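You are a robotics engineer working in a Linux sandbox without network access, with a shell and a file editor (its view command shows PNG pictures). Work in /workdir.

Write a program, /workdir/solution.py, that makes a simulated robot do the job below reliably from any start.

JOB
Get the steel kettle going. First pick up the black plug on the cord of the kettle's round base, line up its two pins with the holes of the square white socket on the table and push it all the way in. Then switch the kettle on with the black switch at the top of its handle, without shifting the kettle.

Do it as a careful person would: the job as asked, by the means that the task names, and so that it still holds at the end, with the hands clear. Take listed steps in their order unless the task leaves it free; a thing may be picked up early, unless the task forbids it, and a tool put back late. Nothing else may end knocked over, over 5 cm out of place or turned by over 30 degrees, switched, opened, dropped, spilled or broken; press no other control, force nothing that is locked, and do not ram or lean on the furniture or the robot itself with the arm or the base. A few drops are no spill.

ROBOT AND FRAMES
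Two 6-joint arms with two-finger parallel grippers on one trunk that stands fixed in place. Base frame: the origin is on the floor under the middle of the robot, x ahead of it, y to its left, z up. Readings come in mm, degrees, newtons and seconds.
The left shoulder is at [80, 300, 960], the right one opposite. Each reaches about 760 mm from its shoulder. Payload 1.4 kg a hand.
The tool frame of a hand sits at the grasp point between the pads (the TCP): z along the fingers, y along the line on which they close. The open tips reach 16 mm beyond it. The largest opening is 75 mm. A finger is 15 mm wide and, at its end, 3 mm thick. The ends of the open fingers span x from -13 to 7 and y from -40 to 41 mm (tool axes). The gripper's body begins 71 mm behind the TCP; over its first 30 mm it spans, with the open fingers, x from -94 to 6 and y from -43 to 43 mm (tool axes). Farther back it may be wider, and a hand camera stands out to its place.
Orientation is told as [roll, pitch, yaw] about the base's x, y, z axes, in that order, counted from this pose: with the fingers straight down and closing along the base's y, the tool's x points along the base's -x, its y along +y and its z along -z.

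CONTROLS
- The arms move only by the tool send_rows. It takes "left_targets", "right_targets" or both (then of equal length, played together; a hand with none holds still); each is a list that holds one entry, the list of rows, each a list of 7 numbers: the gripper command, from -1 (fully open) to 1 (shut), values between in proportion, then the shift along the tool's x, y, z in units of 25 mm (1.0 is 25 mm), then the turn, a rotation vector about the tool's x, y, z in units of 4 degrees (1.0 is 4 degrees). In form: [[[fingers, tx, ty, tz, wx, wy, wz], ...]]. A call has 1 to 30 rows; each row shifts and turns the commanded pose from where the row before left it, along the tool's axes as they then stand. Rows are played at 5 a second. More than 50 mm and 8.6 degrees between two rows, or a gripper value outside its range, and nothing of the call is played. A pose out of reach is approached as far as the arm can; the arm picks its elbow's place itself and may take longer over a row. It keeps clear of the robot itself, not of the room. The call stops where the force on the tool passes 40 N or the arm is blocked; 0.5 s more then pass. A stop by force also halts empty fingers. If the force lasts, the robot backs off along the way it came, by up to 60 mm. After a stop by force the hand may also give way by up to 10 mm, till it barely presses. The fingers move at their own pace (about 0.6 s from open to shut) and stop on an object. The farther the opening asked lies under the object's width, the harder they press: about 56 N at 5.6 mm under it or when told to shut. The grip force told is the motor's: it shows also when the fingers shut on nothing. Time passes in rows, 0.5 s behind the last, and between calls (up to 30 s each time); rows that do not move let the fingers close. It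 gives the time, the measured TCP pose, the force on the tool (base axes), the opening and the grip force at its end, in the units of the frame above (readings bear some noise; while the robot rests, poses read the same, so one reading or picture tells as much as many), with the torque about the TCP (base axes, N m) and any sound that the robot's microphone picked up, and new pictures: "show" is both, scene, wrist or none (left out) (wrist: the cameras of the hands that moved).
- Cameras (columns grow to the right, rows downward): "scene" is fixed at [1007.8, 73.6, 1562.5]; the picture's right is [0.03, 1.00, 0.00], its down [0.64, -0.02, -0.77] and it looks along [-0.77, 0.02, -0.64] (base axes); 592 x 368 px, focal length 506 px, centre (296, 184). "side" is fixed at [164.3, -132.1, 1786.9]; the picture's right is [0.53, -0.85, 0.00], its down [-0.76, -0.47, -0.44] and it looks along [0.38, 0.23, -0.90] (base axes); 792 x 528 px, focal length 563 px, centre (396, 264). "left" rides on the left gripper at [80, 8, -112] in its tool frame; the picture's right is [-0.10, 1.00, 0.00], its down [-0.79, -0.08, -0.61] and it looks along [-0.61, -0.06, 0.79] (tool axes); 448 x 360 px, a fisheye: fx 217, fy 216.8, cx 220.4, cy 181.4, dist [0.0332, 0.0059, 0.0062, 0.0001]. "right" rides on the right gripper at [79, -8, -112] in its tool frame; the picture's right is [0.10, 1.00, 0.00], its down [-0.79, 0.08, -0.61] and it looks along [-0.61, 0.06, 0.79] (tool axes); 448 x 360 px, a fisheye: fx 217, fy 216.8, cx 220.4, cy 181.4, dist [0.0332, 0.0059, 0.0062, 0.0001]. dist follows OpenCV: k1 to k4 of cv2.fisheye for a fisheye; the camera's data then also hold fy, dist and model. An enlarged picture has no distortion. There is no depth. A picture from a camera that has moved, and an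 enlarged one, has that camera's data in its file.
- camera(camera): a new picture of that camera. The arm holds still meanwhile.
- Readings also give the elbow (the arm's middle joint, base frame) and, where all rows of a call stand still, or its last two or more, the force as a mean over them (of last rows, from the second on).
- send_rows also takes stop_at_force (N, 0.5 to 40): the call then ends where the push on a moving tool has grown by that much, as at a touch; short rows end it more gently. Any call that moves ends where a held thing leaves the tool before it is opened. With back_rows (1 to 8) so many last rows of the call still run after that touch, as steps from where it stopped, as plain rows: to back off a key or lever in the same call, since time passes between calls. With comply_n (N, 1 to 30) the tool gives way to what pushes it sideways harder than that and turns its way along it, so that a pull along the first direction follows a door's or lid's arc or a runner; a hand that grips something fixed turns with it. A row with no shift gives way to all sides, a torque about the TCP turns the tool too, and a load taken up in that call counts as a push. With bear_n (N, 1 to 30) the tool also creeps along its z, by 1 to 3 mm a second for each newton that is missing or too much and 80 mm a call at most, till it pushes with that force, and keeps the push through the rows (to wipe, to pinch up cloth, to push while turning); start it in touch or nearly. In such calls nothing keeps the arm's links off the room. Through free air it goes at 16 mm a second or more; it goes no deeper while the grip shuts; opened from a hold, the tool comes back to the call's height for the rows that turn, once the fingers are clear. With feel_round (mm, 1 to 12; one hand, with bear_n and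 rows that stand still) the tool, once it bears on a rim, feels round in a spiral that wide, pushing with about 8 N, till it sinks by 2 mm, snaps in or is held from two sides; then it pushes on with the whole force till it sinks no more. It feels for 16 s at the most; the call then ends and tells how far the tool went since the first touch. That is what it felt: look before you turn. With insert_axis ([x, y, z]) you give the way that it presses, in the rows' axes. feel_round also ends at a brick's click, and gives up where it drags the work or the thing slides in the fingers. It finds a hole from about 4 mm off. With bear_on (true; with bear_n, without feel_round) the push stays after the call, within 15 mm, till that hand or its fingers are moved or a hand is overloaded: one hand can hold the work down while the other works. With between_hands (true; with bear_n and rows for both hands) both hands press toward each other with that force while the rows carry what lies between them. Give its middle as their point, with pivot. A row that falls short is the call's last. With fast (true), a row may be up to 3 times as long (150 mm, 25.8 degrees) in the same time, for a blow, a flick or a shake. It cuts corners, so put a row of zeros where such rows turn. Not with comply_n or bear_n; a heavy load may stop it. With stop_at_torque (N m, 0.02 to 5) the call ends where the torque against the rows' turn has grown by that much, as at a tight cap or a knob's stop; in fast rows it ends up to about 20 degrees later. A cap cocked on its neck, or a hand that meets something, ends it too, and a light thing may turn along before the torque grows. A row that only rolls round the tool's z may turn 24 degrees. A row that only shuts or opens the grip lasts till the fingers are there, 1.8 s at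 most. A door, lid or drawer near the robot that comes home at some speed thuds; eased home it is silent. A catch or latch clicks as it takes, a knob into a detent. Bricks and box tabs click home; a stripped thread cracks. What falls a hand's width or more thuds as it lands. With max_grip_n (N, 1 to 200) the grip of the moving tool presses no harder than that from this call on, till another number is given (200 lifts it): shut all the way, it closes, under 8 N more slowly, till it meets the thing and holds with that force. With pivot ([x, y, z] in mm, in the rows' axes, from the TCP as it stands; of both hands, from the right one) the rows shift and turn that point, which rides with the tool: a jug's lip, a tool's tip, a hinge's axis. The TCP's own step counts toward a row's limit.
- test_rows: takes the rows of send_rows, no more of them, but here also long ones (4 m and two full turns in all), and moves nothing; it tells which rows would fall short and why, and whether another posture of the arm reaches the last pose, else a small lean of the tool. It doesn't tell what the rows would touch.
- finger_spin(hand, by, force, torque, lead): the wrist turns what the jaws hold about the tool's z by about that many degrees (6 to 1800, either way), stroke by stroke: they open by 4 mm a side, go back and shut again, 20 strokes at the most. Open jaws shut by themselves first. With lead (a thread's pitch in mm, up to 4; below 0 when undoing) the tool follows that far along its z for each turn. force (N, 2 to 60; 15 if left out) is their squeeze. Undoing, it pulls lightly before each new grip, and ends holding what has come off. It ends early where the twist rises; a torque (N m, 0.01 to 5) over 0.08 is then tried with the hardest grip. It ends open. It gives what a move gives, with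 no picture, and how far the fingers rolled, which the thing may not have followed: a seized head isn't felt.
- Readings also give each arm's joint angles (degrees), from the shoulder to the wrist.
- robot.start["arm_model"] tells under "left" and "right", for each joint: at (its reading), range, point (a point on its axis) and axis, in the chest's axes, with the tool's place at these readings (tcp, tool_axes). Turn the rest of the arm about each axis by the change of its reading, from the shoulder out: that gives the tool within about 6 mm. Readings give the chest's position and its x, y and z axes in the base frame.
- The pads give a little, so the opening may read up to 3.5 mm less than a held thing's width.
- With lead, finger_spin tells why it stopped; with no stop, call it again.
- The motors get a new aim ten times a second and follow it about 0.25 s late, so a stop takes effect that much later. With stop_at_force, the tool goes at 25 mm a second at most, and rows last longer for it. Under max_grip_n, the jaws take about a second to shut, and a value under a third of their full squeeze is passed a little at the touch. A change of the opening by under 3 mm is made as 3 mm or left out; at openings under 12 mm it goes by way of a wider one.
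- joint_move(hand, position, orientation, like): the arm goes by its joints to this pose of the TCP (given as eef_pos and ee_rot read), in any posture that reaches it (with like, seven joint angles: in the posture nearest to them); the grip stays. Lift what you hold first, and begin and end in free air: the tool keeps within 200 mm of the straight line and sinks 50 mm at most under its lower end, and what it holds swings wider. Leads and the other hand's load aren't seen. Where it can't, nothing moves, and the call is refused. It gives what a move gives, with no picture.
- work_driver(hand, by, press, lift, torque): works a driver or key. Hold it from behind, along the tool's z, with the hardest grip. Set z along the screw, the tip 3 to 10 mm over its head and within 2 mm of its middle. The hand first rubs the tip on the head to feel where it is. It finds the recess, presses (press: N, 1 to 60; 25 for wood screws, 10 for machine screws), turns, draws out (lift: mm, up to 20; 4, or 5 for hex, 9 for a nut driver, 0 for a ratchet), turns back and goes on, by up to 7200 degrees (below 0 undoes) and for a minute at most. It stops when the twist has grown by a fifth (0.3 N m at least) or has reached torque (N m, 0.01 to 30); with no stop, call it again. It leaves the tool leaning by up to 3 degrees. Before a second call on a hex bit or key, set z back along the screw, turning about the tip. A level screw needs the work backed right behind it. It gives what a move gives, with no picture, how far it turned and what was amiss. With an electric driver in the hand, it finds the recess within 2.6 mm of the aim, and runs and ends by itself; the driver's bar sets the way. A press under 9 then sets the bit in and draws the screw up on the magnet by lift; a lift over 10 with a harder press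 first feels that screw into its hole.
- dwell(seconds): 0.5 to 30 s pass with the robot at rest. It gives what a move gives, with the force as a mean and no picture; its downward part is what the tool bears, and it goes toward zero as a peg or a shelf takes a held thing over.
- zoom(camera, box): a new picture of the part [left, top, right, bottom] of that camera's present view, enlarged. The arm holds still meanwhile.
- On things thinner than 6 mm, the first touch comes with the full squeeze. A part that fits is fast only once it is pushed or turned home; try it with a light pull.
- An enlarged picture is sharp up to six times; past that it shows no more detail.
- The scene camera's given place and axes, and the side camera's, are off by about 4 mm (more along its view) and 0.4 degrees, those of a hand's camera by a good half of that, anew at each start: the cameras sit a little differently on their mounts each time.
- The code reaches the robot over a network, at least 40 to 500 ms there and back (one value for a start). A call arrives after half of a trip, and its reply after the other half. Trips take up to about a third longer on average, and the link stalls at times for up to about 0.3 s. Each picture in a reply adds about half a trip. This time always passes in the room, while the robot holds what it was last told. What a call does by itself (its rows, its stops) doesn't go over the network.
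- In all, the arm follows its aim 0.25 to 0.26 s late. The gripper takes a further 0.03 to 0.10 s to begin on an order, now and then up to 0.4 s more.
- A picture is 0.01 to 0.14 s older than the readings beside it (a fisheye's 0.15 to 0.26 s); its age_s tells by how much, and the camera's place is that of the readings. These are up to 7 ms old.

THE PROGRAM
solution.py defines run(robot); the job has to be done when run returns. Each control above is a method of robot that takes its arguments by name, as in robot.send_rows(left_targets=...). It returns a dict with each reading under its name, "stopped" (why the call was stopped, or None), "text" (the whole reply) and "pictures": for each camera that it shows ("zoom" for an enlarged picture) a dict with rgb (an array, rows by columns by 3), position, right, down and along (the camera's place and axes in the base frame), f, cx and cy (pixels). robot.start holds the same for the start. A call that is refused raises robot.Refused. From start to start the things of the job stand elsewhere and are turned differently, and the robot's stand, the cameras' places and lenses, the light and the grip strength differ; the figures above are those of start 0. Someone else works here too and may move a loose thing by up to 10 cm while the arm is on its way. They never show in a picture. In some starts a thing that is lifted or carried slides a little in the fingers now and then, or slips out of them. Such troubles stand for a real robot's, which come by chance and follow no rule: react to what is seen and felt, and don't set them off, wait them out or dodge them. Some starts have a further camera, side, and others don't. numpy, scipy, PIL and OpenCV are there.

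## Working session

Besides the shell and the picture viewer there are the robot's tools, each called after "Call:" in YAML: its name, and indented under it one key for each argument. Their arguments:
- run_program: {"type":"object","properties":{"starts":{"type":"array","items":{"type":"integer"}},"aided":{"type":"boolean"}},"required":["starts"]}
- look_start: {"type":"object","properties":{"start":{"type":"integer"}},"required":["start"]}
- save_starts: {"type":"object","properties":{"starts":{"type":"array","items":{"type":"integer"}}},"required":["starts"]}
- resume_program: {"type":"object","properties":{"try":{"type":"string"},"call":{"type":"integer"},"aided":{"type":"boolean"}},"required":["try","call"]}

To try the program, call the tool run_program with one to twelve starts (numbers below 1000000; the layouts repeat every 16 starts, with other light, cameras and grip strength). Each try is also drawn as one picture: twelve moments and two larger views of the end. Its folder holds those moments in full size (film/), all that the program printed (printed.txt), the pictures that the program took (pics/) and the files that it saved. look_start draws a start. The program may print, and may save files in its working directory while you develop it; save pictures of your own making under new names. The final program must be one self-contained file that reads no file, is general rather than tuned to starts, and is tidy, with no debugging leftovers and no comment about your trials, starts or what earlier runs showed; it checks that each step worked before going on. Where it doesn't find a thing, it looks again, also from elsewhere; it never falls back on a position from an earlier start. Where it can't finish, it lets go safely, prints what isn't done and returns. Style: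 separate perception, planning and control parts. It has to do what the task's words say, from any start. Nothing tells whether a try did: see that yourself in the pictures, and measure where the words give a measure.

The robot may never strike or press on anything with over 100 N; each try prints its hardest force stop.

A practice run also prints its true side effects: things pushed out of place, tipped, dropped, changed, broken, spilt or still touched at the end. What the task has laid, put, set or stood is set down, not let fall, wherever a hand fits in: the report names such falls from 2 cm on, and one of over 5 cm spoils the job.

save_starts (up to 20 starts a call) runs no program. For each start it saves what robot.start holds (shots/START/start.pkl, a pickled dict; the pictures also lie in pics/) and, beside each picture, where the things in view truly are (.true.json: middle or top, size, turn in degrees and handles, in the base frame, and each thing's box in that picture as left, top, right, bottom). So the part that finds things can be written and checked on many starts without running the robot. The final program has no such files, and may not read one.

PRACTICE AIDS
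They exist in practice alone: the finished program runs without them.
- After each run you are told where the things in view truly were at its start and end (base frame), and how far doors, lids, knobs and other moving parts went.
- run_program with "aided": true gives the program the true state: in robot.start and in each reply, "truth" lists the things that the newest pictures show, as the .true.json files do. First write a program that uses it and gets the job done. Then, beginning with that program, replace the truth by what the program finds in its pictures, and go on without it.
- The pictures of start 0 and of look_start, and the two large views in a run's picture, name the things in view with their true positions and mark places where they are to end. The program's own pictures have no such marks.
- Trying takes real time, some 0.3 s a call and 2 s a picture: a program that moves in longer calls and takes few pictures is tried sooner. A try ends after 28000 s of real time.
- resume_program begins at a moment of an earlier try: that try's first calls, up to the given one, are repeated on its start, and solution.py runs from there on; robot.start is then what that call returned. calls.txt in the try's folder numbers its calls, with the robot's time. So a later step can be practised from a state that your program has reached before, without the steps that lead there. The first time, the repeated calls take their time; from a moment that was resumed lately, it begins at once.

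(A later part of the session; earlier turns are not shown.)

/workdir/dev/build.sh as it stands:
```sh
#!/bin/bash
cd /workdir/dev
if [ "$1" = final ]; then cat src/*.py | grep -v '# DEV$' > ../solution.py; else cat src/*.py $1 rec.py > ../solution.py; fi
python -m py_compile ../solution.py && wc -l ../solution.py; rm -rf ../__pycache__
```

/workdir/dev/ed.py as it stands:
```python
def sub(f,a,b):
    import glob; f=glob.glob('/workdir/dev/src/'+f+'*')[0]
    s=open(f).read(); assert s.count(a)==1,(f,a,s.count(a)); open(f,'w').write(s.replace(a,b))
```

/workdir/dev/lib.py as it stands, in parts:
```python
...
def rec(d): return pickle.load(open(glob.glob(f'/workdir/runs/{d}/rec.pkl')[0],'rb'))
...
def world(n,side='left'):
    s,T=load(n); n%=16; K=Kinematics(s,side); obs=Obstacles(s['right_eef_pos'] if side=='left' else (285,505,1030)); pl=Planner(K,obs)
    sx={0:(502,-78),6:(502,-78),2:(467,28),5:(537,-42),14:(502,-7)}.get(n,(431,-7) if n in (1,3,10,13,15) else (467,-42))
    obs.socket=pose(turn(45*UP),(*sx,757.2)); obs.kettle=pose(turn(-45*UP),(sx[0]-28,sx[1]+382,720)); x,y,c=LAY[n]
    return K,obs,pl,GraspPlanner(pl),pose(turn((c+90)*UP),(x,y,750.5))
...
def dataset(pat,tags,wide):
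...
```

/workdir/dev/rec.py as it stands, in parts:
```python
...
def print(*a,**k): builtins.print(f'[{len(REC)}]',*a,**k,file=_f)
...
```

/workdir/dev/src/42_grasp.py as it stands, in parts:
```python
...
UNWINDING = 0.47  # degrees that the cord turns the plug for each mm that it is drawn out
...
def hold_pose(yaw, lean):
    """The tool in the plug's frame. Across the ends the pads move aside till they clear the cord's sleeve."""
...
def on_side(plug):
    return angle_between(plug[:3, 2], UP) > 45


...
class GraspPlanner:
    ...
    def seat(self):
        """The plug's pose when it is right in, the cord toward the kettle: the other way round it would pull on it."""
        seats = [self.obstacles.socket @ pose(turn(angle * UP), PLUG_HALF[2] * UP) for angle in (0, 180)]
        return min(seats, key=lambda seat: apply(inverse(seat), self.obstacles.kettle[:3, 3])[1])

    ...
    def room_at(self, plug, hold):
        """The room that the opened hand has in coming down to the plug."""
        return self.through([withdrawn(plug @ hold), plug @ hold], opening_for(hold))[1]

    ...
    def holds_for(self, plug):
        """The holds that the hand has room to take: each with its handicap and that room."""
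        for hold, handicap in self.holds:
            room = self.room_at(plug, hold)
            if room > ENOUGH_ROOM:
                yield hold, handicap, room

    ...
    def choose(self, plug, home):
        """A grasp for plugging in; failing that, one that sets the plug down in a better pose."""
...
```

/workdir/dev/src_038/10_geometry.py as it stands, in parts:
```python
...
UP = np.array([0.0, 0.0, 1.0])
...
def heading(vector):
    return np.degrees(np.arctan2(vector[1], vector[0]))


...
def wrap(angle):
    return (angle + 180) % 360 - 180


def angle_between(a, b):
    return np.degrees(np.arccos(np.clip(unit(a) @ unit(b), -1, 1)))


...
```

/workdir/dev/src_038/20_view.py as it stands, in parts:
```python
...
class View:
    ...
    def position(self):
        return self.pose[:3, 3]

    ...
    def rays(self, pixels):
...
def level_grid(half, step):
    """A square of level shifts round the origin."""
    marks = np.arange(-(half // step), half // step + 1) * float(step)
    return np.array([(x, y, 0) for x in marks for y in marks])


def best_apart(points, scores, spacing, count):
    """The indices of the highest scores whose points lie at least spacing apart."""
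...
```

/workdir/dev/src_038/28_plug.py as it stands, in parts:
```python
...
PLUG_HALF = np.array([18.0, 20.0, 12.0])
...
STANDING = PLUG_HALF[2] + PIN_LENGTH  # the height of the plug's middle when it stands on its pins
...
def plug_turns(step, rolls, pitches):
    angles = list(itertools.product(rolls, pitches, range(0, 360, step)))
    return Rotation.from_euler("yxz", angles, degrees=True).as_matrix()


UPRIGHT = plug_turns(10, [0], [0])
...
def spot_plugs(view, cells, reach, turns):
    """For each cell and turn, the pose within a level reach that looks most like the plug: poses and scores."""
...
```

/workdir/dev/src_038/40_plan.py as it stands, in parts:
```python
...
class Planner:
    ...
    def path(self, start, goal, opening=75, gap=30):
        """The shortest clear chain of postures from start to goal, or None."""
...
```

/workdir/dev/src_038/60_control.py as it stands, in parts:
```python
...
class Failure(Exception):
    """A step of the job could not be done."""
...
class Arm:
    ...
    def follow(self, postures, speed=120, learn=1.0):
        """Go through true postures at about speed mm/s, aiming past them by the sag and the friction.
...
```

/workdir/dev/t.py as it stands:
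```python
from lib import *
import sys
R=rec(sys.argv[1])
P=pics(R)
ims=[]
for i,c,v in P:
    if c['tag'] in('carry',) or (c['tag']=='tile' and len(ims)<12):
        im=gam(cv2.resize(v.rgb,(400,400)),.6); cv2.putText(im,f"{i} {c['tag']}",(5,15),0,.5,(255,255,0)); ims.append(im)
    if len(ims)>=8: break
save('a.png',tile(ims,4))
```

View /workdir/out/a.png

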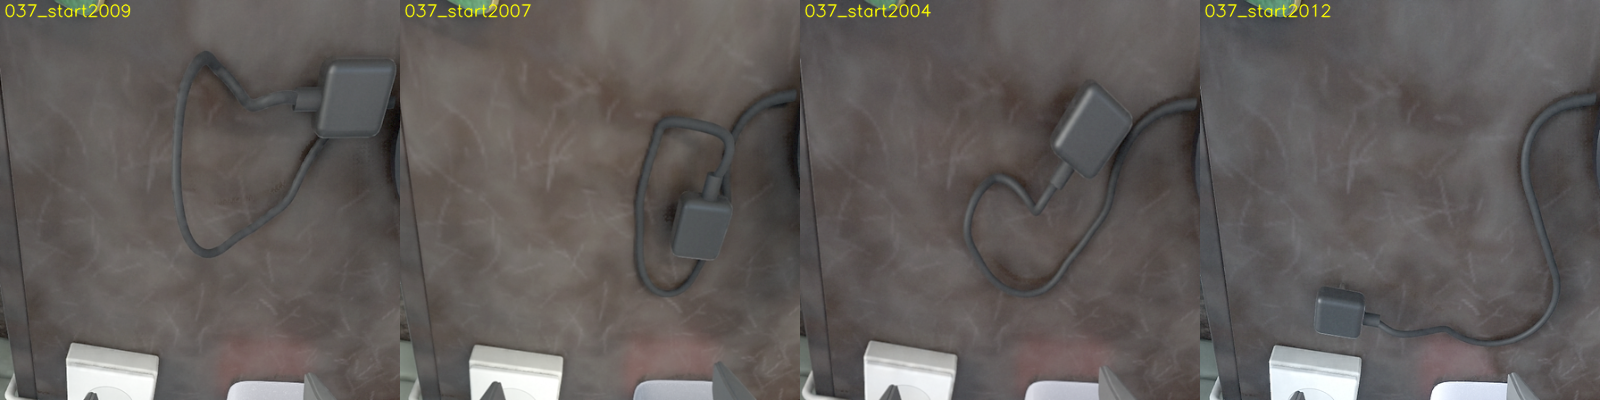

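```bash
cd /workdir/dev && nproc; cat > t2.py <<'E'
from lib import *
from multiprocessing import Pool
ON_SIDE=plug_turns(10,[90],[0])
D=[e for p in ('02[4-7]_*','03[6-9]_*') for e in dataset(p,('tile',),True) if e[3] is not None]
def one(k):
    d,i,v,t,table=D[k]
    ray=v.rays(np.array(v.size)/2); c=v.position+ray*(table+STANDING-v.position[2])/ray[2]
    if np.abs(t[0]-c)[:2].max()>120 or t[0][2]>table+32: return None
    a,sa=spot_plugs(v,c+level_grid(100,50),24,UPRIGHT); b,sb=spot_plugs(v,c-13*UP+level_grid(100,50),24,ON_SIDE)
    def rank(p,s):
        idx=best_apart(p[:,:3,3],s,30,6); ok=[np.linalg.norm(p[j,:2,3]-t[0][:2])<22 for j in idx]
        return (ok.index(True), round(float(s[idx[ok.index(True)]]),2)) if any(ok) else (9,0)
    return d,i,t[2],rank(a,sa),rank(b,sb),rank(np.r_[a,b],np.r_[sa,sb])[0],round(float(sa.max()),2),round(float(sb.max()),2)
print(len(D))
with Pool(2) as p: res=[r for r in p.map(one,range(len(D))) if r]
up=[r for r in res if r[2]<45]; ly=[r for r in res if r[2]>=45]
print('upright: old',np.bincount([r[3][0] for r in up]),'merged',np.bincount([r[5] for r in up]))
print('lying: old',np.bincount([r[3][0] for r in ly]),'side',np.bincount([r[4][0] for r in ly]),'merged',np.bincount([r[5] for r in ly]))
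for r in res:
    if r[5]>0: print(r)
E
time python t2.py
```

```text
2Traceback (most recent call last):
  File "/workdir/dev/t2.py", line 4, in <module>
    D=[e for p in ('02[4-7]_*','03[6-9]_*') for e in dataset(p,('tile',),True) if e[3] is not None]
                                                     ~~~~~~~^^^^^^^^^^^^^^^^^^
  File "/workdir/dev/lib.py", line 64, in dataset
    for d,R in runs(pat):
               ~~~~^^^^^
  File "/workdir/dev/lib.py", line 48, in runs
    def runs(pat): return [(d.split('/')[-1],rec(d.split('/')[-1])) for d in sorted(glob.glob('/workdir/runs/'+pat))]
                                             ~~~^^^^^^^^^^^^^^^^^^
  File "/workdir/dev/lib.py", line 6, in rec
    def rec(d): return pickle.load(open(glob.glob(f'/workdir/runs/{d}/rec.pkl')[0],'rb'))
                                        ~~~~~~~~~~~~~~~~~~~~~~~~~~~~~~~~~~~~~~~^^^
IndexError: list index out of range

real	0m3.924s
user	0m2.146s
sys	0m0.852s
```

```bash
cd /workdir/dev && ls ../runs/*/rec.pkl | cut -d/ -f3 | cut -d_ -f1 | uniq -c | tr '\n' ' '; sed -i "s|^D=.*|names=[f.split('/')[-2] for p in ('02[0-7]_*','03[7-9]_*') for f in sorted(glob.glob('/workdir/runs/'+p+'/rec.pkl'))]\nD=[e for n in names if 'truth' in rec(n)['start'] for e in dataset(n,('tile',),True) if e[3] is not None]|" t2.py; time timeout 560 python t2.py
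```

```text
      2 006       2 007       2 008       3 009       2 010       1 011       2 012       6 013       2 014       6 015       2 016       4 017       4 018       2 019       8 020       6 021       2 022       8 023       8 024       6 025       5 026       4 027       1 031       4 037       1 038       1 039 119
upright: old [91  1] merged [80  8  2  2]
lying: old [5 4 5 3 0 1 0 0 0 2] side [20] merged [20]
('224', 76, 39, (0, 0.53), (1, 0.48), 1, 0.53, 0.56)
('224', 93, 39, (0, 0.49), (2, 0.41), 1, 0.49, 0.56)
('224', 110, 39, (0, 0.3), (1, 0.43), 1, 0.3, 0.54)
('224', 133, 18, (0, 0.32), (1, 0.35), 1, 0.32, 0.37)
('233', 33, 1, (0, 0.28), (3, 0.34), 3, 0.28, 0.38)
('233', 103, 5, (0, 0.35), (1, 0.43), 1, 0.35, 0.46)
('232', 102, 15, (1, 0.51), (9, 0), 2, 0.57, 0.67)
('238', 59, 1, (0, 0.42), (4, 0.36), 1, 0.42, 0.45)
('245', 66, 2, (0, 0.43), (1, 0.41), 1, 0.43, 0.46)
('286', 63, 1, (0, 0.36), (1, 0.38), 1, 0.36, 0.39)
('421', 31, 2, (0, 0.34), (3, 0.38), 3, 0.34, 0.4)
('2007', 27, 1, (0, 0.4), (2, 0.39), 2, 0.4, 0.45)
real	8m17.672s
user	14m8.991s
sys	0m0.967s
```

```bash
cd /workdir/dev && python - <<'E'
from ed import sub
sub('28','''UPRIGHT = plug_turns(10, [0], [0])
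''','''UPRIGHT, ON_SIDE = plug_turns(10, [0], [0]), plug_turns(10, [90], [0])
''')
sub('70','''                poses, scores = spot_plugs(view, tile + level_grid(100, 50), 24, UPRIGHT)
                print('   tile', tile, 'T')  # DEV
                TAG[0] = 'plug'  # DEV
                yield from poses[best_apart(poses[:, :3, 3], scores, 30, 4 if tile is tiles[0] else 2), :3, 3]
''','''                print('   tile', tile, 'T')  # DEV
                TAG[0] = 'plug'  # DEV
                ways = (UPRIGHT, 0, 4 if tile is tiles[0] else 2), (ON_SIDE, STANDING - PLUG_HALF[0], 1)
                for turns, lower, count in ways:
                    poses, scores = spot_plugs(view, tile - lower * UP + level_grid(100, 50), 24, turns)
                    yield from poses[best_apart(poses[:, :3, 3], scores, 30, count), :3, 3]
''')
sub('60','''    """A step of the job could not be done."""
''','''    """A step of the job could not be done."""


class OutOfReach(Failure):
    """The robot went only part of the way, without meeting anything."""
''')
sub('60','''                raise Failure(reply["stopped"] or "a pose was out of reach")''','''                raise Failure(reply["stopped"]) if reply["stopped"] else OutOfReach("a pose was out of reach")''')
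sub('70','''        if path is not None:
            self.arm.follow(path[1:], 150)
        elif posture is not None: print('no path', posture)  # DEV
        return path is not None
''','''        if path is not None:
            with contextlib.suppress(OutOfReach):
                self.arm.follow(path[1:], 150)
                return True
        elif posture is not None: print('no path', posture)  # DEV
        return False
''')
sub('42','''        best_draw = 120 if on_side(home) else 0
        moves = [(d * to_socket, np.clip(unwound, -UNWINDING * d, UNWINDING * d), abs(d - best_draw) / 30)
                 for d in range(0, 151, 30)]
''','''        moves = [(d * to_socket, np.clip(unwound, -UNWINDING * d, UNWINDING * d), d / 30) for d in range(0, 151, 30)]
''')
sub('42','handicap + 0.02 * left ** 2','handicap + 17 * np.sqrt(abs(left))')
E
cat > t2.py <<'E'
from lib import *
K,obs,pl,gp,H=world(9)
R=rec('038_*'); K.offsets=R['extra']['offsets']
for k in (0,1,2):
    P,S,Kt=R['extra']['plans'][k]; obs.socket,obs.kettle=S,Kt
    g=gp.choose(P,P); print(P[:3,3],g.rest[:3,3],round(heading(-g.rest[:3,1])),round(angle_between(g.rest[:3,2],UP)))
E
python t2.py; ./build.sh x4.py
```

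```text
[362.87 212.87 738.84] [382.78 167.01 752.49] 167 0
[333.91 230.31 735.81] [360.86 188.19 752.49] 175 0
[316.18 238.88 737.13] [316.18 238.88 754.5 ] -123 26
1866 ../solution.py
```

Call:
resume_program:
  try: "030_start858041"
  call: 83
  aided: true

```text
start 858041: the program ran to its end; ended at 698 s after 192 calls; force stops 0; side effects: none; picture: runs/040_start858041/film.png
truly, at the start (base frame, mm): kettle base plug middle [362.0, 243.0, 741.0], turned -33.0 degrees; socket middle [467.0, -42.0, 746.0], turned -135.0 degrees; kettle switch middle [508.0, 270.0, 922.0], turned to -0.0 degrees (shut 0.0, open 12.0); kettle lid middle [440.0, 338.0, 923.0], turned to -0.0 degrees (shut 0.0, open 85.0); steel kettle middle [454.0, 324.0, 831.0], turned -45.0 degrees; teaspoon middle [253.0, 284.0, 727.0], turned -129.0 degrees; kettle base cord middle [355.0, 180.0, 749.0]; kettle base middle [438.0, 339.0, 733.0], turned -135.0 degrees; sponge middle [202.0, 159.0, 736.0]; small purple bottle cap middle [499.0, 506.0, 786.0], turned -135.0 degrees; small purple bottle middle [499.0, 506.0, 755.0], turned -135.0 degrees; small blue stapler arm middle [633.0, 273.0, 741.0], turned to -0.0 degrees (shut 0.0, open 13.0); small blue stapler middle [633.0, 272.0, 730.0], turned -100.0 degrees; sugar box lid middle [598.0, 81.0, 786.0], turned -127.0 degrees; sugar box middle [598.0, 81.0, 754.0], turned -127.0 degrees; black mesh pen cup middle [711.0, 194.0, 769.0], turned -135.0 degrees
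truly, at the end (base frame, mm): kettle base plug middle [354.0, 54.0, 738.0], turned -147.0 degrees; socket middle [467.0, -42.0, 746.0], turned -135.0 degrees; kettle switch middle [508.0, 270.0, 922.0], turned to -0.0 degrees (shut 0.0, open 12.0); kettle lid middle [440.0, 338.0, 923.0], turned to -0.0 degrees (shut 0.0, open 85.0); sponge middle [202.0, 159.0, 736.0]; kettle base cord middle [342.0, 135.0, 730.0]; teaspoon middle [253.0, 284.0, 727.0], turned -129.0 degrees; steel kettle middle [454.0, 324.0, 831.0], turned -45.0 degrees; kettle base middle [438.0, 339.0, 733.0], turned -135.0 degrees; sugar box lid middle [598.0, 81.0, 786.0], turned -127.0 degrees; sugar box middle [598.0, 81.0, 754.0], turned -127.0 degrees
truly, parts that move: kettle switch turns from 0 (shut) to 12 (open) degrees: -0 at the start, -0 to -0 on the way, -0 at the end; kettle lid turns from 0 (shut) to 85 (open) degrees: -0 at the start, -0 to -0 on the way, -0 at the end; small blue stapler arm turns from 0 (shut) to 13 (open) degrees: -0 at the start, -0 to -0 on the way, -0 at the end
```

```bash
cd /workdir/dev && python sm.py '040_*'; python t.py '040_*'
```

```text
040_start858041 | cal 5 | cal 8 | cand T v0.79 v0.84 | [40]G -90 lean -33 tilt 88 cord -134 | closing [0. 1. 0.] rest (array([383., 168., 752.]), 166, 0) from [362. 213. 739.] | held 39.1 | carried 166 | cand T v0.54 v0.58 v0.81 v0.78 | [76]G -90 lean -45 tilt 90 cord -124 | closing [0. 1. 0.] rest (array([362., 174., 752.]), 146, 0) from [330. 212. 738.] | held 39.3 | carried 146 | cand T v0.85 v0.66 v0.89 | [113]G -45 lean 0 tilt 87 cord -146 | closing [-0. 0. 1.] rest (array([358., 205., 739.]), -160, 87) from [345. 232. 738.] | held 42.0 | carried -160 | cand T v0.66 v0.84 v0.87 | [146]G -90 lean -33 tilt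 88 cord -138 | closing [0. 1. 0.] rest (array([403., 116., 752.]), 166, 0) from [346. 222. 738.] | held 39.3 | carried 166 | cand T v0.62 v0.59 v0.47 v0.47 v0.79 v0.84 v0.79 | [190]Not done: the plug is not in the socket and the kettle is not switched on (the plug did not go in). | cpu 179.93426026
```

View /workdir/out/a.png

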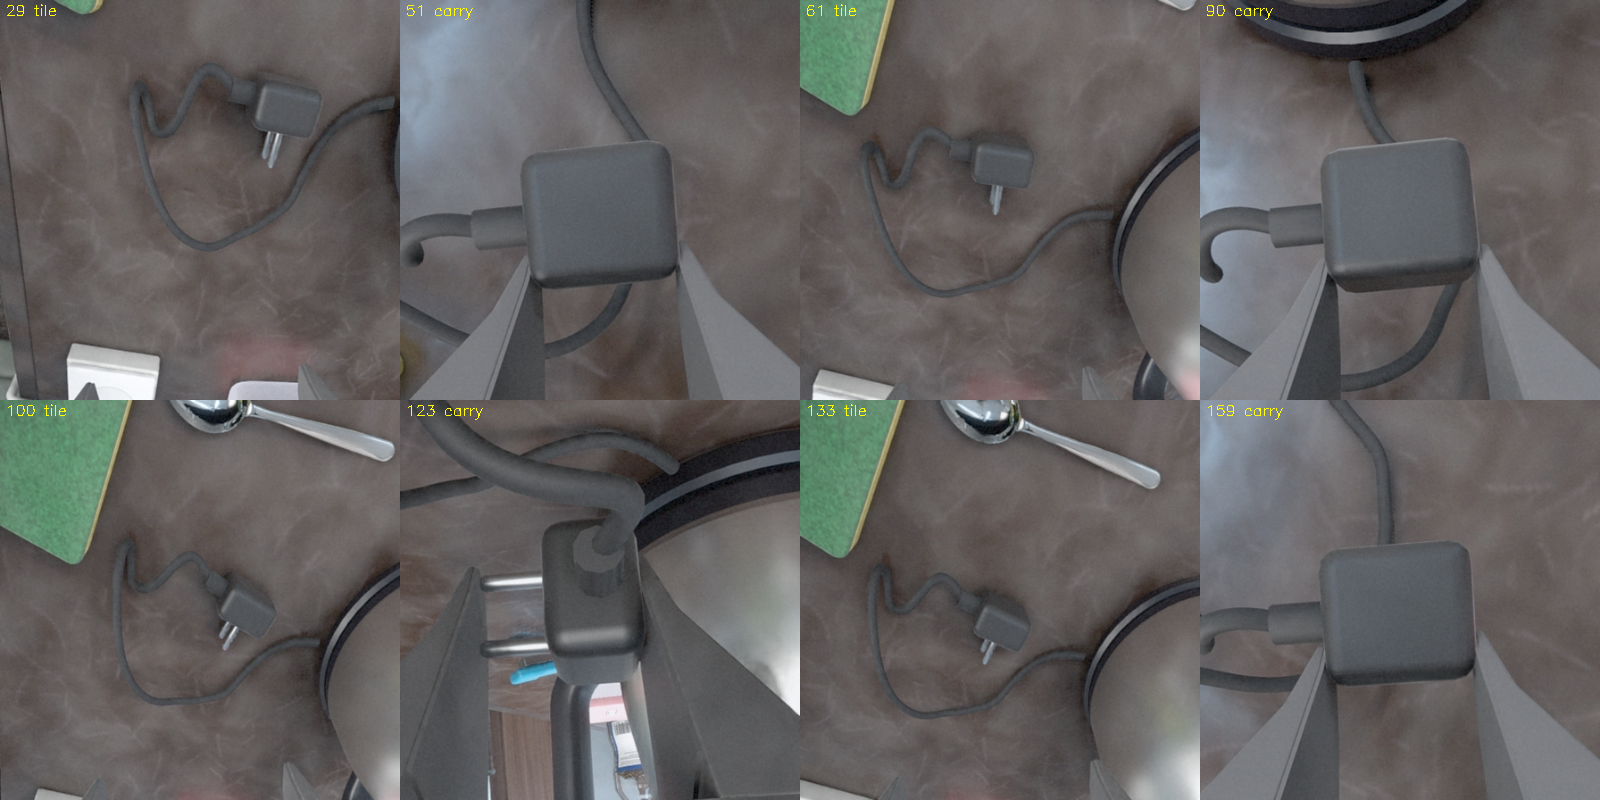

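```bash
cd /workdir/dev && cat > t2.py <<'E'
from lib import *
K,obs,pl,gp,H=world(9)
R=rec('040_*'); K.offsets=R['extra']['offsets']
_,obs.socket,obs.kettle=R['extra']['plans'][-1]
i,tag,T,s,C=R['extra']['fits'][-2]; P=C@T; print(P[:3,3],Rotation.from_matrix(P[:3,:3]).as_euler('yxz',degrees=True))
def desc(h): return round(wrap(heading(h[:3, 1]) - 180)), round(np.degrees(np.arcsin(-h[2, 0]))), h[:3,1].round().tolist()
holds=list(gp.holds_for(P)); print([(desc(h)[:2],round(r),round(max(gp.room_at(gp.seat(),h),-99))) for h,_,r in holds])
g=gp.choose(P,P); print(g and (desc(g.hold),g.rest is None or (g.rest[:3,3],round(heading(-g.rest[:3,1])),round(angle_between(g.rest[:3,2],UP)))))
for yaw in (90,-90): print(yaw,[(l,round(max(gp.room_at(gp.seat(),hold_pose(yaw,l)),-99))) for l in range(-54,82,9)])
E
python t2.py
```

```text
[367.31  47.82 736.76] [  88.57   -2.49 -117.66]
[((-90, 57), 11, -99), ((-90, 60), 18, -99), ((-90, 63), 26, -99), ((-90, 70), 34, -99), ((-41, 0), 13, -99), ((90, -70), 21, -99), ((-90, 66), 31, -99), ((-90, 55), 35, -99), ((-31, 0), 14, -28), ((-90, 69), 31, -99), ((-90, 72), 31, -99), ((-90, 75), 31, -99), ((-90, 78), 31, -99), ((-90, 85), 31, -99), ((-27, 0), 10, -99), ((90, -85), 31, -99), ((-90, 81), 31, -99), ((-90, 40), 21, -99), ((-31, 0), 10, -28), ((-90, 80), 31, -99), ((-37, 0), 10, -99), ((90, -80), 31, -99)]
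((-90, 60, [0.0, 1.0, 0.0]), (array([367.31,  47.82, 753.43]), 152, 14))
90 [(-54, -99), (-45, -99), (-36, -99), (-27, -99), (-18, -99), (-9, -99), (0, -99), (9, -99), (18, -99), (27, -99), (36, -99), (45, -99), (54, -99), (63, -99), (72, -99), (81, -99)]
-90 [(-54, -99), (-45, -99), (-36, -99), (-27, -99), (-18, -99), (-9, -99), (0, -99), (9, -99), (18, -99), (27, -99), (36, -99), (45, -99), (54, -99), (63, -99), (72, -99), (81, -99)]
```

```bash
cd /workdir/dev && for f in x1 x2 x3; do echo "--- $f"; cat $f.py | cut -c1-220; done; python sm.py '02[2-7]_*' | grep -Eo '^[0-9]+_start[0-9]+|tilt [0-9]{2,}|drop[^|]*|DROP[^|]*|Not done|lamp is lit' | tr '\n' ' ' | sed 's/ 0/\n0/g' | grep -E 'tilt|rop|Not' | cut -c1-200
```

```text
--- x1

def run(robot):
    arm = Arm(robot, "left")
    scout = Scout(arm, Planner(arm.kinematics, Obstacles(robot.start["right_eef_pos"])))
    scout.rise(); scout.find_socket(); scout.calibrate(FAR_STANCES); scout.find_kettle(); scout.calibrate(NEAR_STANCES)
    P=Plugger(arm,scout); home=plug=P.locate(); G=P.grasps; t0=truth('kettle base plug')
    seating=[e for e in G.holds if G.room_at(P.seat,e[0])>ENOUGH_ROOM]
    for d,a in (((0,-50),15),((35,-45),22),((0,-85),28),((55,-70),35),((80,-100),50),((20,-130),50)):
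        rest=shifted(G.moved(home,0,a),(*d,0)); hold=G.best_hold(plug,rest,G.holds)
        if hold is None: print('RESULT no hold',d); continue
        try: P.take(plug,hold); P.set_down([rest])
        except Failure as f: print('RESULT',f)
        P.let_go(); plug=scout.find_plug(P.last)
        H=G.best_hold(plug,P.seat,seating)
        print('RESULT',d,a,'->',(plug-home)[:3,3].round(),round(wrap(heading(plug[:3,1])-heading(home[:3,1]))),'roll,pitch',Rotation.from_matrix(plug[:3,:3]).as_euler('yxz',degrees=True)[:2].round(),'direct',None if H is
--- x2

_carry=Plugger.carry
def _dropping(self, goal):
    if getattr(self,'dropped',False): return _carry(self,goal)
    self.dropped=True
    frac=np.random.default_rng(int(self.arm.lens.rgb.sum())).uniform(.3,1.05)
    P=self.way_to(goal); P=P[:max(2,int(frac*len(P)))]
    self.arm.follow(P,60); print('FORCED DROP',round(frac,2),self.held[:3,3].round(),round(heading(-self.held[:3,1])))
    self.arm.set_opening(self.arm.opening+10); self.arm.set_opening(70); self.arm.grip=self.arm.grip
    self.last,self.hold=self.held[:3,3],None
    raise Failure('forced drop')
Plugger.carry=_dropping
--- x3

_carry=Plugger.carry
_LAY=[(430,157),(284,132),(422,160),(282,186),(357,206),(391,183),(425,-21),(415,187),(325,227),(362,243),(336,227),(368,229),(402,48),(293,193),(394,184),(326,87)]
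def _toppling(self, goal):
    if getattr(self,'toppled',False): return _carry(self,goal)
    self.toppled=True
    c=[t for t in self.arm.robot.start['truth'] if t['name']=='kettle base plug'][0]['centre']
    n=int(np.argmin([np.hypot(c[0]-x,c[1]-y) for x,y in _LAY])); sign=1 if n in (0,4,5,11,13,14) else -1
    P=shifted(self.held,8*UP); self.arm.move(P@self.hold,30)
    for a in (50,44,38,32):
        try: self.arm.move(P@pose(turn([0,sign*a,0]))@self.hold,40); break
        except Failure as f: print('topple',a,f)
    print('FORCED TOPPLE',n,sign,a); self.release()
    raise Failure('forced topple')
Plugger.carry=_toppling
0.98 [451. -22. 816.] 133  drop.  tilt 13
0.81 [410. 160. 813.] -7  drop. 
```

```bash
cd /workdir/dev && ./build.sh x2.py
```

```text
1852 ../solution.py
```

Call:
run_program:
  starts: [3017,3019,3012,3009,3018,3015,3016,3010]
  aided: true

```text
start 3017: the program ran to its end; ended at 290 s after 156 calls; force stops 0; side effects: none; picture: runs/041_start3017/film.png
truly, at the start (base frame, mm): kettle base plug middle [362.0, 243.0, 741.0], turned -33.0 degrees; socket middle [467.0, -42.0, 746.0], turned -135.0 degrees; kettle switch middle [508.0, 270.0, 922.0], turned to -0.0 degrees (shut 0.0, open 12.0); kettle lid middle [440.0, 338.0, 923.0], turned to -0.0 degrees (shut 0.0, open 85.0); steel kettle middle [454.0, 324.0, 831.0], turned -45.0 degrees; teaspoon middle [253.0, 284.0, 727.0], turned -129.0 degrees; kettle base cord middle [355.0, 180.0, 749.0]; kettle base middle [438.0, 339.0, 733.0], turned -135.0 degrees; sponge middle [202.0, 159.0, 736.0]; small purple bottle cap middle [499.0, 506.0, 786.0], turned -135.0 degrees; small purple bottle middle [499.0, 506.0, 755.0], turned -135.0 degrees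; small blue stapler arm middle [633.0, 273.0, 741.0], turned to -0.0 degrees (shut 0.0, open 13.0); small blue stapler middle [633.0, 272.0, 730.0], turned -100.0 degrees; sugar box lid middle [598.0, 81.0, 786.0], turned -127.0 degrees; sugar box middle [598.0, 81.0, 754.0], turned -127.0 degrees; black mesh pen cup middle [711.0, 194.0, 769.0], turned -135.0 degrees
truly, at the end (base frame, mm): kettle base plug middle [467.0, -43.0, 760.0], turned -135.0 degrees; socket middle [467.0, -42.0, 746.0], turned -135.0 degrees; kettle switch middle [508.0, 271.0, 917.0], turned to 12.0 degrees (shut 0.0, open 12.0); kettle lid middle [441.0, 338.0, 923.0], turned to -0.0 degrees (shut 0.0, open 85.0); sponge middle [202.0, 159.0, 736.0]; kettle base cord middle [411.0, 102.0, 739.0]; teaspoon middle [253.0, 284.0, 727.0], turned -129.0 degrees; steel kettle middle [454.0, 323.0, 831.0], turned -44.0 degrees; kettle base middle [439.0, 339.0, 733.0], turned -134.0 degrees; sugar box lid middle [598.0, 81.0, 786.0], turned -127.0 degrees; sugar box middle [598.0, 81.0, 754.0], turned -127.0 degrees
truly, parts that move: kettle switch turns from 0 (shut) to 12 (open) degrees: -0 at the start, -0 to 12 on the way, 12 at the end; kettle lid turns from 0 (shut) to 85 (open) degrees: -0 at the start, -0 to -0 on the way, -0 at the end; small blue stapler arm turns from 0 (shut) to 13 (open) degrees: -0 at the start, -0 to -0 on the way, -0 at the end

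start 3019: the program ran to its end; ended at 237 s after 135 calls; force stops 0; side effects: none; picture: runs/041_start3019/film.png
truly, at the start (base frame, mm): kettle base plug middle [368.0, 229.0, 741.0], turned -17.0 degrees; socket middle [467.0, -42.0, 746.0], turned -135.0 degrees; kettle switch middle [508.0, 270.0, 922.0], turned to -0.0 degrees (shut 0.0, open 12.0); kettle lid middle [440.0, 338.0, 923.0], turned to -0.0 degrees (shut 0.0, open 85.0); steel kettle middle [454.0, 324.0, 831.0], turned -45.0 degrees; teaspoon middle [253.0, 284.0, 727.0], turned -129.0 degrees; kettle base cord middle [379.0, 168.0, 744.0]; kettle base middle [438.0, 339.0, 733.0], turned -135.0 degrees; sponge middle [202.0, 159.0, 736.0]; small purple bottle cap middle [499.0, 506.0, 786.0], turned -135.0 degrees; small purple bottle middle [499.0, 506.0, 755.0], turned -135.0 degrees; small blue stapler arm middle [633.0, 273.0, 741.0], turned to -0.0 degrees (shut 0.0, open 13.0); small blue stapler middle [633.0, 272.0, 730.0], turned -100.0 degrees; sugar box lid middle [598.0, 81.0, 786.0], turned -127.0 degrees; sugar box middle [598.0, 81.0, 754.0], turned -127.0 degrees; black mesh pen cup middle [711.0, 194.0, 769.0], turned -135.0 degrees
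truly, at the end (base frame, mm): kettle base plug middle [467.0, -42.0, 760.0], turned -135.0 degrees; socket middle [467.0, -42.0, 746.0], turned -135.0 degrees; kettle switch middle [507.0, 271.0, 917.0], turned to 12.0 degrees (shut 0.0, open 12.0); kettle lid middle [441.0, 338.0, 923.0], turned to -0.0 degrees (shut 0.0, open 85.0); sponge middle [202.0, 159.0, 736.0]; kettle base cord middle [412.0, 103.0, 739.0]; teaspoon middle [253.0, 284.0, 727.0], turned -129.0 degrees; steel kettle middle [454.0, 324.0, 831.0], turned -45.0 degrees; kettle base middle [438.0, 339.0, 733.0], turned -135.0 degrees; sugar box lid middle [598.0, 81.0, 786.0], turned -127.0 degrees; sugar box middle [598.0, 81.0, 754.0], turned -127.0 degrees
truly, parts that move: kettle switch turns from 0 (shut) to 12 (open) degrees: -0 at the start, -0 to 12 on the way, 12 at the end; kettle lid turns from 0 (shut) to 85 (open) degrees: -0 at the start, -0 to -0 on the way, -0 at the end; small blue stapler arm turns from 0 (shut) to 13 (open) degrees: -0 at the start, -0 to -0 on the way, -0 at the end

start 3012: the program ran to its end; ended at 238 s after 146 calls; force stops 0; side effects: none; picture: runs/041_start3012/film.png
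truly, at the start (base frame, mm): kettle base plug middle [357.0, 206.0, 741.0], turned 25.0 degrees; socket middle [467.0, -42.0, 746.0], turned -135.0 degrees; kettle switch middle [508.0, 270.0, 922.0], turned to -0.0 degrees (shut 0.0, open 12.0); kettle lid middle [440.0, 338.0, 923.0], turned to -0.0 degrees (shut 0.0, open 85.0); steel kettle middle [454.0, 324.0, 831.0], turned -45.0 degrees; teaspoon middle [253.0, 284.0, 727.0], turned -129.0 degrees; kettle base middle [438.0, 339.0, 733.0], turned -135.0 degrees; kettle base cord middle [396.0, 160.0, 733.0]; sponge middle [202.0, 159.0, 736.0]; small purple bottle cap middle [499.0, 506.0, 786.0], turned -135.0 degrees; small purple bottle middle [499.0, 506.0, 755.0], turned -135.0 degrees; small blue stapler arm middle [633.0, 273.0, 741.0], turned to -0.0 degrees (shut 0.0, open 13.0); small blue stapler middle [633.0, 272.0, 730.0], turned -100.0 degrees; sugar box lid middle [598.0, 81.0, 786.0], turned -127.0 degrees; sugar box middle [598.0, 81.0, 754.0], turned -127.0 degrees; black mesh pen cup middle [711.0, 194.0, 769.0], turned -135.0 degrees
truly, at the end (base frame, mm): kettle base plug middle [467.0, -42.0, 760.0], turned -135.0 degrees; socket middle [467.0, -42.0, 746.0], turned -135.0 degrees; kettle switch middle [507.0, 271.0, 917.0], turned to 12.0 degrees (shut 0.0, open 12.0); kettle lid middle [441.0, 338.0, 923.0], turned to -0.0 degrees (shut 0.0, open 85.0); sponge middle [202.0, 159.0, 736.0]; kettle base cord middle [411.0, 105.0, 744.0]; teaspoon middle [253.0, 284.0, 727.0], turned -129.0 degrees; steel kettle middle [454.0, 324.0, 831.0], turned -45.0 degrees; kettle base middle [438.0, 339.0, 733.0], turned -135.0 degrees; sugar box lid middle [598.0, 81.0, 786.0],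 turned -127.0 degrees; sugar box middle [598.0, 81.0, 754.0], turned -127.0 degrees
truly, parts that move: kettle switch turns from 0 (shut) to 12 (open) degrees: -0 at the start, -0 to 12 on the way, 12 at the end; kettle lid turns from 0 (shut) to 85 (open) degrees: -0 at the start, -0 to -0 on the way, -0 at the end; small blue stapler arm turns from 0 (shut) to 13 (open) degrees: -0 at the start, -0 to -0 on the way, -0 at the end

start 3009: the program ran to its end; ended at 254 s after 150 calls; force stops 0; side effects: none; picture: runs/041_start3009/film.png
truly, at the start (base frame, mm): kettle base plug middle [284.0, 132.0, 741.0], turned -74.0 degrees; socket middle [431.0, -7.0, 746.0], turned -135.0 degrees; kettle switch middle [472.0, 305.0, 922.0], turned to -0.0 degrees (shut 0.0, open 12.0); steel kettle middle [418.0, 359.0, 831.0], turned -45.0 degrees; kettle lid middle [405.0, 374.0, 923.0], turned to -0.0 degrees (shut 0.0, open 85.0); small blue stapler arm middle [598.0, 308.0, 741.0], turned to -0.0 degrees (shut 0.0, open 13.0); small blue stapler middle [598.0, 308.0, 730.0], turned -100.0 degrees; kettle base middle [403.0, 375.0, 733.0], turned -135.0 degrees; sugar box lid middle [562.0, 117.0, 786.0], turned -127.0 degrees; black mesh pen cup middle [675.0, 230.0, 769.0], turned -135.0 degrees; sugar box middle [562.0, 117.0, 754.0], turned -127.0 degrees; kettle base cord middle [331.0, 175.0, 730.0]; small pink-lidded box lid middle [700.0, 403.0, 761.0], turned -163.0 degrees; small pink-lidded box middle [700.0, 403.0, 741.0], turned -163.0 degrees; teaspoon middle [218.0, 320.0, 727.0], turned -129.0 degrees; patterned mug middle [620.0, 585.0, 763.0], turned -20.0 degrees
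truly, at the end (base frame, mm): kettle base plug middle [431.0, -7.0, 760.0], turned -135.0 degrees; socket middle [431.0, -7.0, 746.0], turned -135.0 degrees; kettle switch middle [472.0, 307.0, 917.0], turned to 12.0 degrees (shut 0.0, open 12.0); kettle lid middle [405.0, 373.0, 923.0], turned to -0.0 degrees (shut 0.0, open 85.0); kettle base cord middle [398.0, 147.0, 733.0]; sponge middle [166.0, 194.0, 736.0]; steel kettle middle [419.0, 359.0, 831.0], turned -45.0 degrees; sugar box lid middle [562.0, 117.0, 786.0], turned -127.0 degrees; teaspoon middle [218.0, 320.0, 727.0], turned -129.0 degrees; sugar box middle [562.0, 117.0, 754.0], turned -127.0 degrees; kettle base middle [403.0, 374.0, 733.0], turned -135.0 degrees; small blue stapler arm middle [598.0, 308.0, 741.0], turned to -0.0 degrees (shut 0.0, open 13.0)
truly, parts that move: kettle switch turns from 0 (shut) to 12 (open) degrees: -0 at the start, -0 to 12 on the way, 12 at the end; kettle lid turns from 0 (shut) to 85 (open) degrees: -0 at the start, -0 to -0 on the way, -0 at the end; small blue stapler arm turns from 0 (shut) to 13 (open) degrees: -0 at the start, -0 to -0 on the way, -0 at the end

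start 3018: the program ran to its end; ended at 272 s after 179 calls; force stops 0; side effects: none; picture: runs/041_start3018/film.png
truly, at the start (base frame, mm): kettle base plug middle [336.0, 227.0, 741.0], turned -86.0 degrees; socket middle [431.0, -7.0, 746.0], turned -135.0 degrees; kettle switch middle [472.0, 305.0, 922.0], turned to -0.0 degrees (shut 0.0, open 12.0); kettle lid middle [405.0, 374.0, 923.0], turned to -0.0 degrees (shut 0.0, open 85.0); steel kettle middle [418.0, 359.0, 831.0], turned -45.0 degrees; small blue stapler arm middle [598.0, 308.0, 741.0], turned to -0.0 degrees (shut 0.0, open 13.0); small blue stapler middle [598.0, 308.0, 730.0], turned -100.0 degrees; kettle base middle [403.0, 375.0, 733.0], turned -135.0 degrees; sugar box lid middle [562.0, 117.0, 786.0], turned -127.0 degrees; black mesh pen cup middle [675.0, 230.0, 769.0], turned -135.0 degrees; kettle base cord middle [346.0, 208.0, 729.0]; sugar box middle [562.0, 117.0, 754.0], turned -127.0 degrees; small pink-lidded box lid middle [700.0, 403.0, 761.0], turned -163.0 degrees; small purple bottle cap middle [463.0, 541.0, 786.0], turned -135.0 degrees; small pink-lidded box middle [700.0, 403.0, 741.0], turned -163.0 degrees; small purple bottle middle [463.0, 541.0, 755.0], turned -135.0 degrees
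truly, at the end (base frame, mm): kettle base plug middle [431.0, -7.0, 760.0], turned -135.0 degrees; socket middle [431.0, -7.0, 746.0], turned -135.0 degrees; kettle switch middle [472.0, 306.0, 917.0], turned to 12.0 degrees (shut 0.0, open 12.0); kettle lid middle [405.0, 373.0, 923.0], turned to -0.0 degrees (shut 0.0, open 85.0); kettle base cord middle [385.0, 141.0, 733.0]; sponge middle [166.0, 194.0, 736.0]; steel kettle middle [419.0, 359.0, 831.0], turned -45.0 degrees; sugar box lid middle [562.0, 117.0, 786.0], turned -127.0 degrees; teaspoon middle [218.0, 320.0, 727.0], turned -129.0 degrees; sugar box middle [562.0, 117.0, 754.0], turned -127.0 degrees; kettle base middle [403.0, 374.0, 733.0], turned -135.0 degrees
truly, parts that move: kettle switch turns from 0 (shut) to 12 (open) degrees: -0 at the start, -0 to 12 on the way, 12 at the end; kettle lid turns from 0 (shut) to 85 (open) degrees: -0 at the start, -0 to -0 on the way, -0 at the end; small blue stapler arm turns from 0 (shut) to 13 (open) degrees: -0 at the start, -0 to -0 on the way, -0 at the end

start 3015: the program ran to its end; ended at 251 s after 141 calls; force stops 0; side effects: none; picture: runs/041_start3015/film.png
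truly, at the start (base frame, mm): kettle base plug middle [415.0, 187.0, 741.0], turned -131.0 degrees; socket middle [467.0, -42.0, 746.0], turned -135.0 degrees; kettle switch middle [508.0, 270.0, 922.0], turned to -0.0 degrees (shut 0.0, open 12.0); kettle lid middle [440.0, 338.0, 923.0], turned to -0.0 degrees (shut 0.0, open 85.0); steel kettle middle [454.0, 324.0, 831.0], turned -45.0 degrees; teaspoon middle [253.0, 284.0, 727.0], turned -129.0 degrees; kettle base middle [438.0, 339.0, 733.0], turned -135.0 degrees; kettle base cord middle [405.0, 190.0, 729.0]; sponge middle [202.0, 159.0, 736.0]; small purple bottle cap middle [499.0, 506.0, 786.0], turned -135.0 degrees; small purple bottle middle [499.0, 506.0, 755.0], turned -135.0 degrees; small blue stapler arm middle [633.0, 273.0, 741.0], turned to -0.0 degrees (shut 0.0, open 13.0); small blue stapler middle [633.0, 272.0, 730.0], turned -100.0 degrees; sugar box lid middle [598.0, 81.0, 786.0], turned -127.0 degrees; sugar box middle [598.0, 81.0, 754.0], turned -127.0 degrees; black mesh pen cup middle [711.0, 194.0, 769.0], turned -135.0 degrees
truly, at the end (base frame, mm): kettle base plug middle [467.0, -43.0, 760.0], turned -135.0 degrees; socket middle [467.0, -42.0, 746.0], turned -135.0 degrees; kettle switch middle [507.0, 271.0, 917.0], turned to 12.0 degrees (shut 0.0, open 12.0); kettle lid middle [441.0, 338.0, 923.0], turned to -0.0 degrees (shut 0.0, open 85.0); sponge middle [202.0, 159.0, 736.0]; kettle base cord middle [422.0, 106.0, 733.0]; teaspoon middle [253.0, 284.0, 727.0], turned -129.0 degrees; steel kettle middle [454.0, 324.0, 831.0], turned -45.0 degrees; sugar box lid middle [598.0, 81.0, 786.0], turned -127.0 degrees; kettle base middle [439.0, 339.0, 733.0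], turned -135.0 degrees; sugar box middle [598.0, 81.0, 754.0], turned -127.0 degrees
truly, parts that move: kettle switch turns from 0 (shut) to 12 (open) degrees: -0 at the start, -0 to 12 on the way, 12 at the end; kettle lid turns from 0 (shut) to 85 (open) degrees: -0 at the start, -0 to -0 on the way, -0 at the end; small blue stapler arm turns from 0 (shut) to 13 (open) degrees: -0 at the start, -0 to -0 on the way, -0 at the end

start 3016: the program ran to its end; ended at 238 s after 145 calls; force stops 0; side effects: none; picture: runs/041_start3016/film.png
truly, at the start (base frame, mm): kettle base plug middle [325.0, 227.0, 741.0], turned -177.0 degrees; socket middle [467.0, -42.0, 746.0], turned -135.0 degrees; kettle switch middle [508.0, 270.0, 922.0], turned to -0.0 degrees (shut 0.0, open 12.0); kettle lid middle [440.0, 338.0, 923.0], turned to -0.0 degrees (shut 0.0, open 85.0); steel kettle middle [454.0, 324.0, 831.0], turned -45.0 degrees; teaspoon middle [253.0, 284.0, 727.0], turned -129.0 degrees; kettle base cord middle [367.0, 209.0, 732.0]; kettle base middle [438.0, 339.0, 733.0], turned -135.0 degrees; sponge middle [202.0, 159.0, 736.0]; small purple bottle cap middle [499.0, 506.0, 786.0], turned -135.0 degrees; small purple bottle middle [499.0, 506.0, 755.0], turned -135.0 degrees; small blue stapler arm middle [633.0, 273.0, 741.0], turned to -0.0 degrees (shut 0.0, open 13.0); small blue stapler middle [633.0, 272.0, 730.0], turned -100.0 degrees; sugar box lid middle [598.0, 81.0, 786.0], turned -127.0 degrees; sugar box middle [598.0, 81.0, 754.0], turned -127.0 degrees; black mesh pen cup middle [711.0, 194.0, 769.0], turned -135.0 degrees
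truly, at the end (base frame, mm): kettle base plug middle [467.0, -43.0, 760.0], turned -135.0 degrees; socket middle [467.0, -42.0, 746.0], turned -135.0 degrees; kettle switch middle [507.0, 271.0, 917.0], turned to 12.0 degrees (shut 0.0, open 12.0); kettle lid middle [441.0, 338.0, 923.0], turned to -0.0 degrees (shut 0.0, open 85.0); sponge middle [202.0, 159.0, 736.0]; kettle base cord middle [435.0, 112.0, 733.0]; steel kettle middle [454.0, 324.0, 831.0], turned -45.0 degrees; teaspoon middle [253.0, 284.0, 727.0], turned -129.0 degrees; sugar box lid middle [598.0, 81.0, 786.0], turned -127.0 degrees; kettle base middle [439.0, 339.0, 733.0], turned -135.0 degrees; sugar box middle [598.0, 81.0, 754.0], turned -127.0 degrees
truly, parts that move: kettle switch turns from 0 (shut) to 12 (open) degrees: -0 at the start, -0 to 12 on the way, 12 at the end; kettle lid turns from 0 (shut) to 85 (open) degrees: -0 at the start, -0 to -0 on the way, -0 at the end; small blue stapler arm turns from 0 (shut) to 13 (open) degrees: -0 at the start, -0 to -0 on the way, -0 at the end

start 3010: the program ran to its end; ended at 243 s after 156 calls; force stops 0; side effects: none; picture: runs/041_start3010/film.png
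truly, at the start (base frame, mm): kettle base plug middle [422.0, 160.0, 741.0], turned -39.0 degrees; socket middle [467.0, 28.0, 746.0], turned -135.0 degrees; kettle switch middle [508.0, 341.0, 922.0], turned to -0.0 degrees (shut 0.0, open 12.0); kettle lid middle [440.0, 409.0, 923.0], turned to -0.0 degrees (shut 0.0, open 85.0); teaspoon middle [253.0, 355.0, 727.0], turned -129.0 degrees; steel kettle middle [454.0, 395.0, 831.0], turned -45.0 degrees; sponge middle [202.0, 230.0, 736.0]; kettle base cord middle [419.0, 195.0, 730.0]; kettle base middle [438.0, 410.0, 733.0], turned -135.0 degrees; sugar box lid middle [598.0, 152.0, 786.0], turned -127.0 degrees; small purple bottle cap middle [499.0, 576.0, 786.0], turned -135.0 degrees; sugar box middle [598.0, 152.0, 754.0], turned -127.0 degrees; small blue stapler arm middle [633.0, 343.0, 741.0], turned to -0.0 degrees (shut 0.0, open 13.0); small purple bottle middle [499.0, 576.0, 755.0], turned -135.0 degrees; small blue stapler middle [633.0, 343.0, 730.0], turned -100.0 degrees; black mesh pen cup middle [711.0, 265.0, 769.0], turned -135.0 degrees
truly, at the end (base frame, mm): kettle base plug middle [467.0, 28.0, 760.0], turned -135.0 degrees; socket middle [467.0, 28.0, 746.0], turned -135.0 degrees; kettle switch middle [507.0, 342.0, 917.0], turned to 12.0 degrees (shut 0.0, open 12.0); kettle base cord middle [415.0, 173.0, 735.0]; sponge middle [202.0, 230.0, 736.0]; kettle lid middle [440.0, 409.0, 923.0], turned to -0.0 degrees (shut 0.0, open 85.0); teaspoon middle [253.0, 355.0, 727.0], turned -129.0 degrees; sugar box lid middle [598.0, 152.0, 786.0], turned -127.0 degrees; steel kettle middle [454.0, 394.0, 831.0], turned -45.0 degrees; sugar box middle [598.0, 152.0, 754.0], turned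 -127.0 degrees; kettle base middle [438.0, 410.0, 733.0], turned -135.0 degrees
truly, parts that move: kettle switch turns from 0 (shut) to 12 (open) degrees: -0 at the start, -0 to 12 on the way, 12 at the end; kettle lid turns from 0 (shut) to 85 (open) degrees: -0 at the start, -0 to -0 on the way, -0 at the end; small blue stapler arm turns from 0 (shut) to 13 (open) degrees: -0 at the start, -0 to -0 on the way, -0 at the end
```

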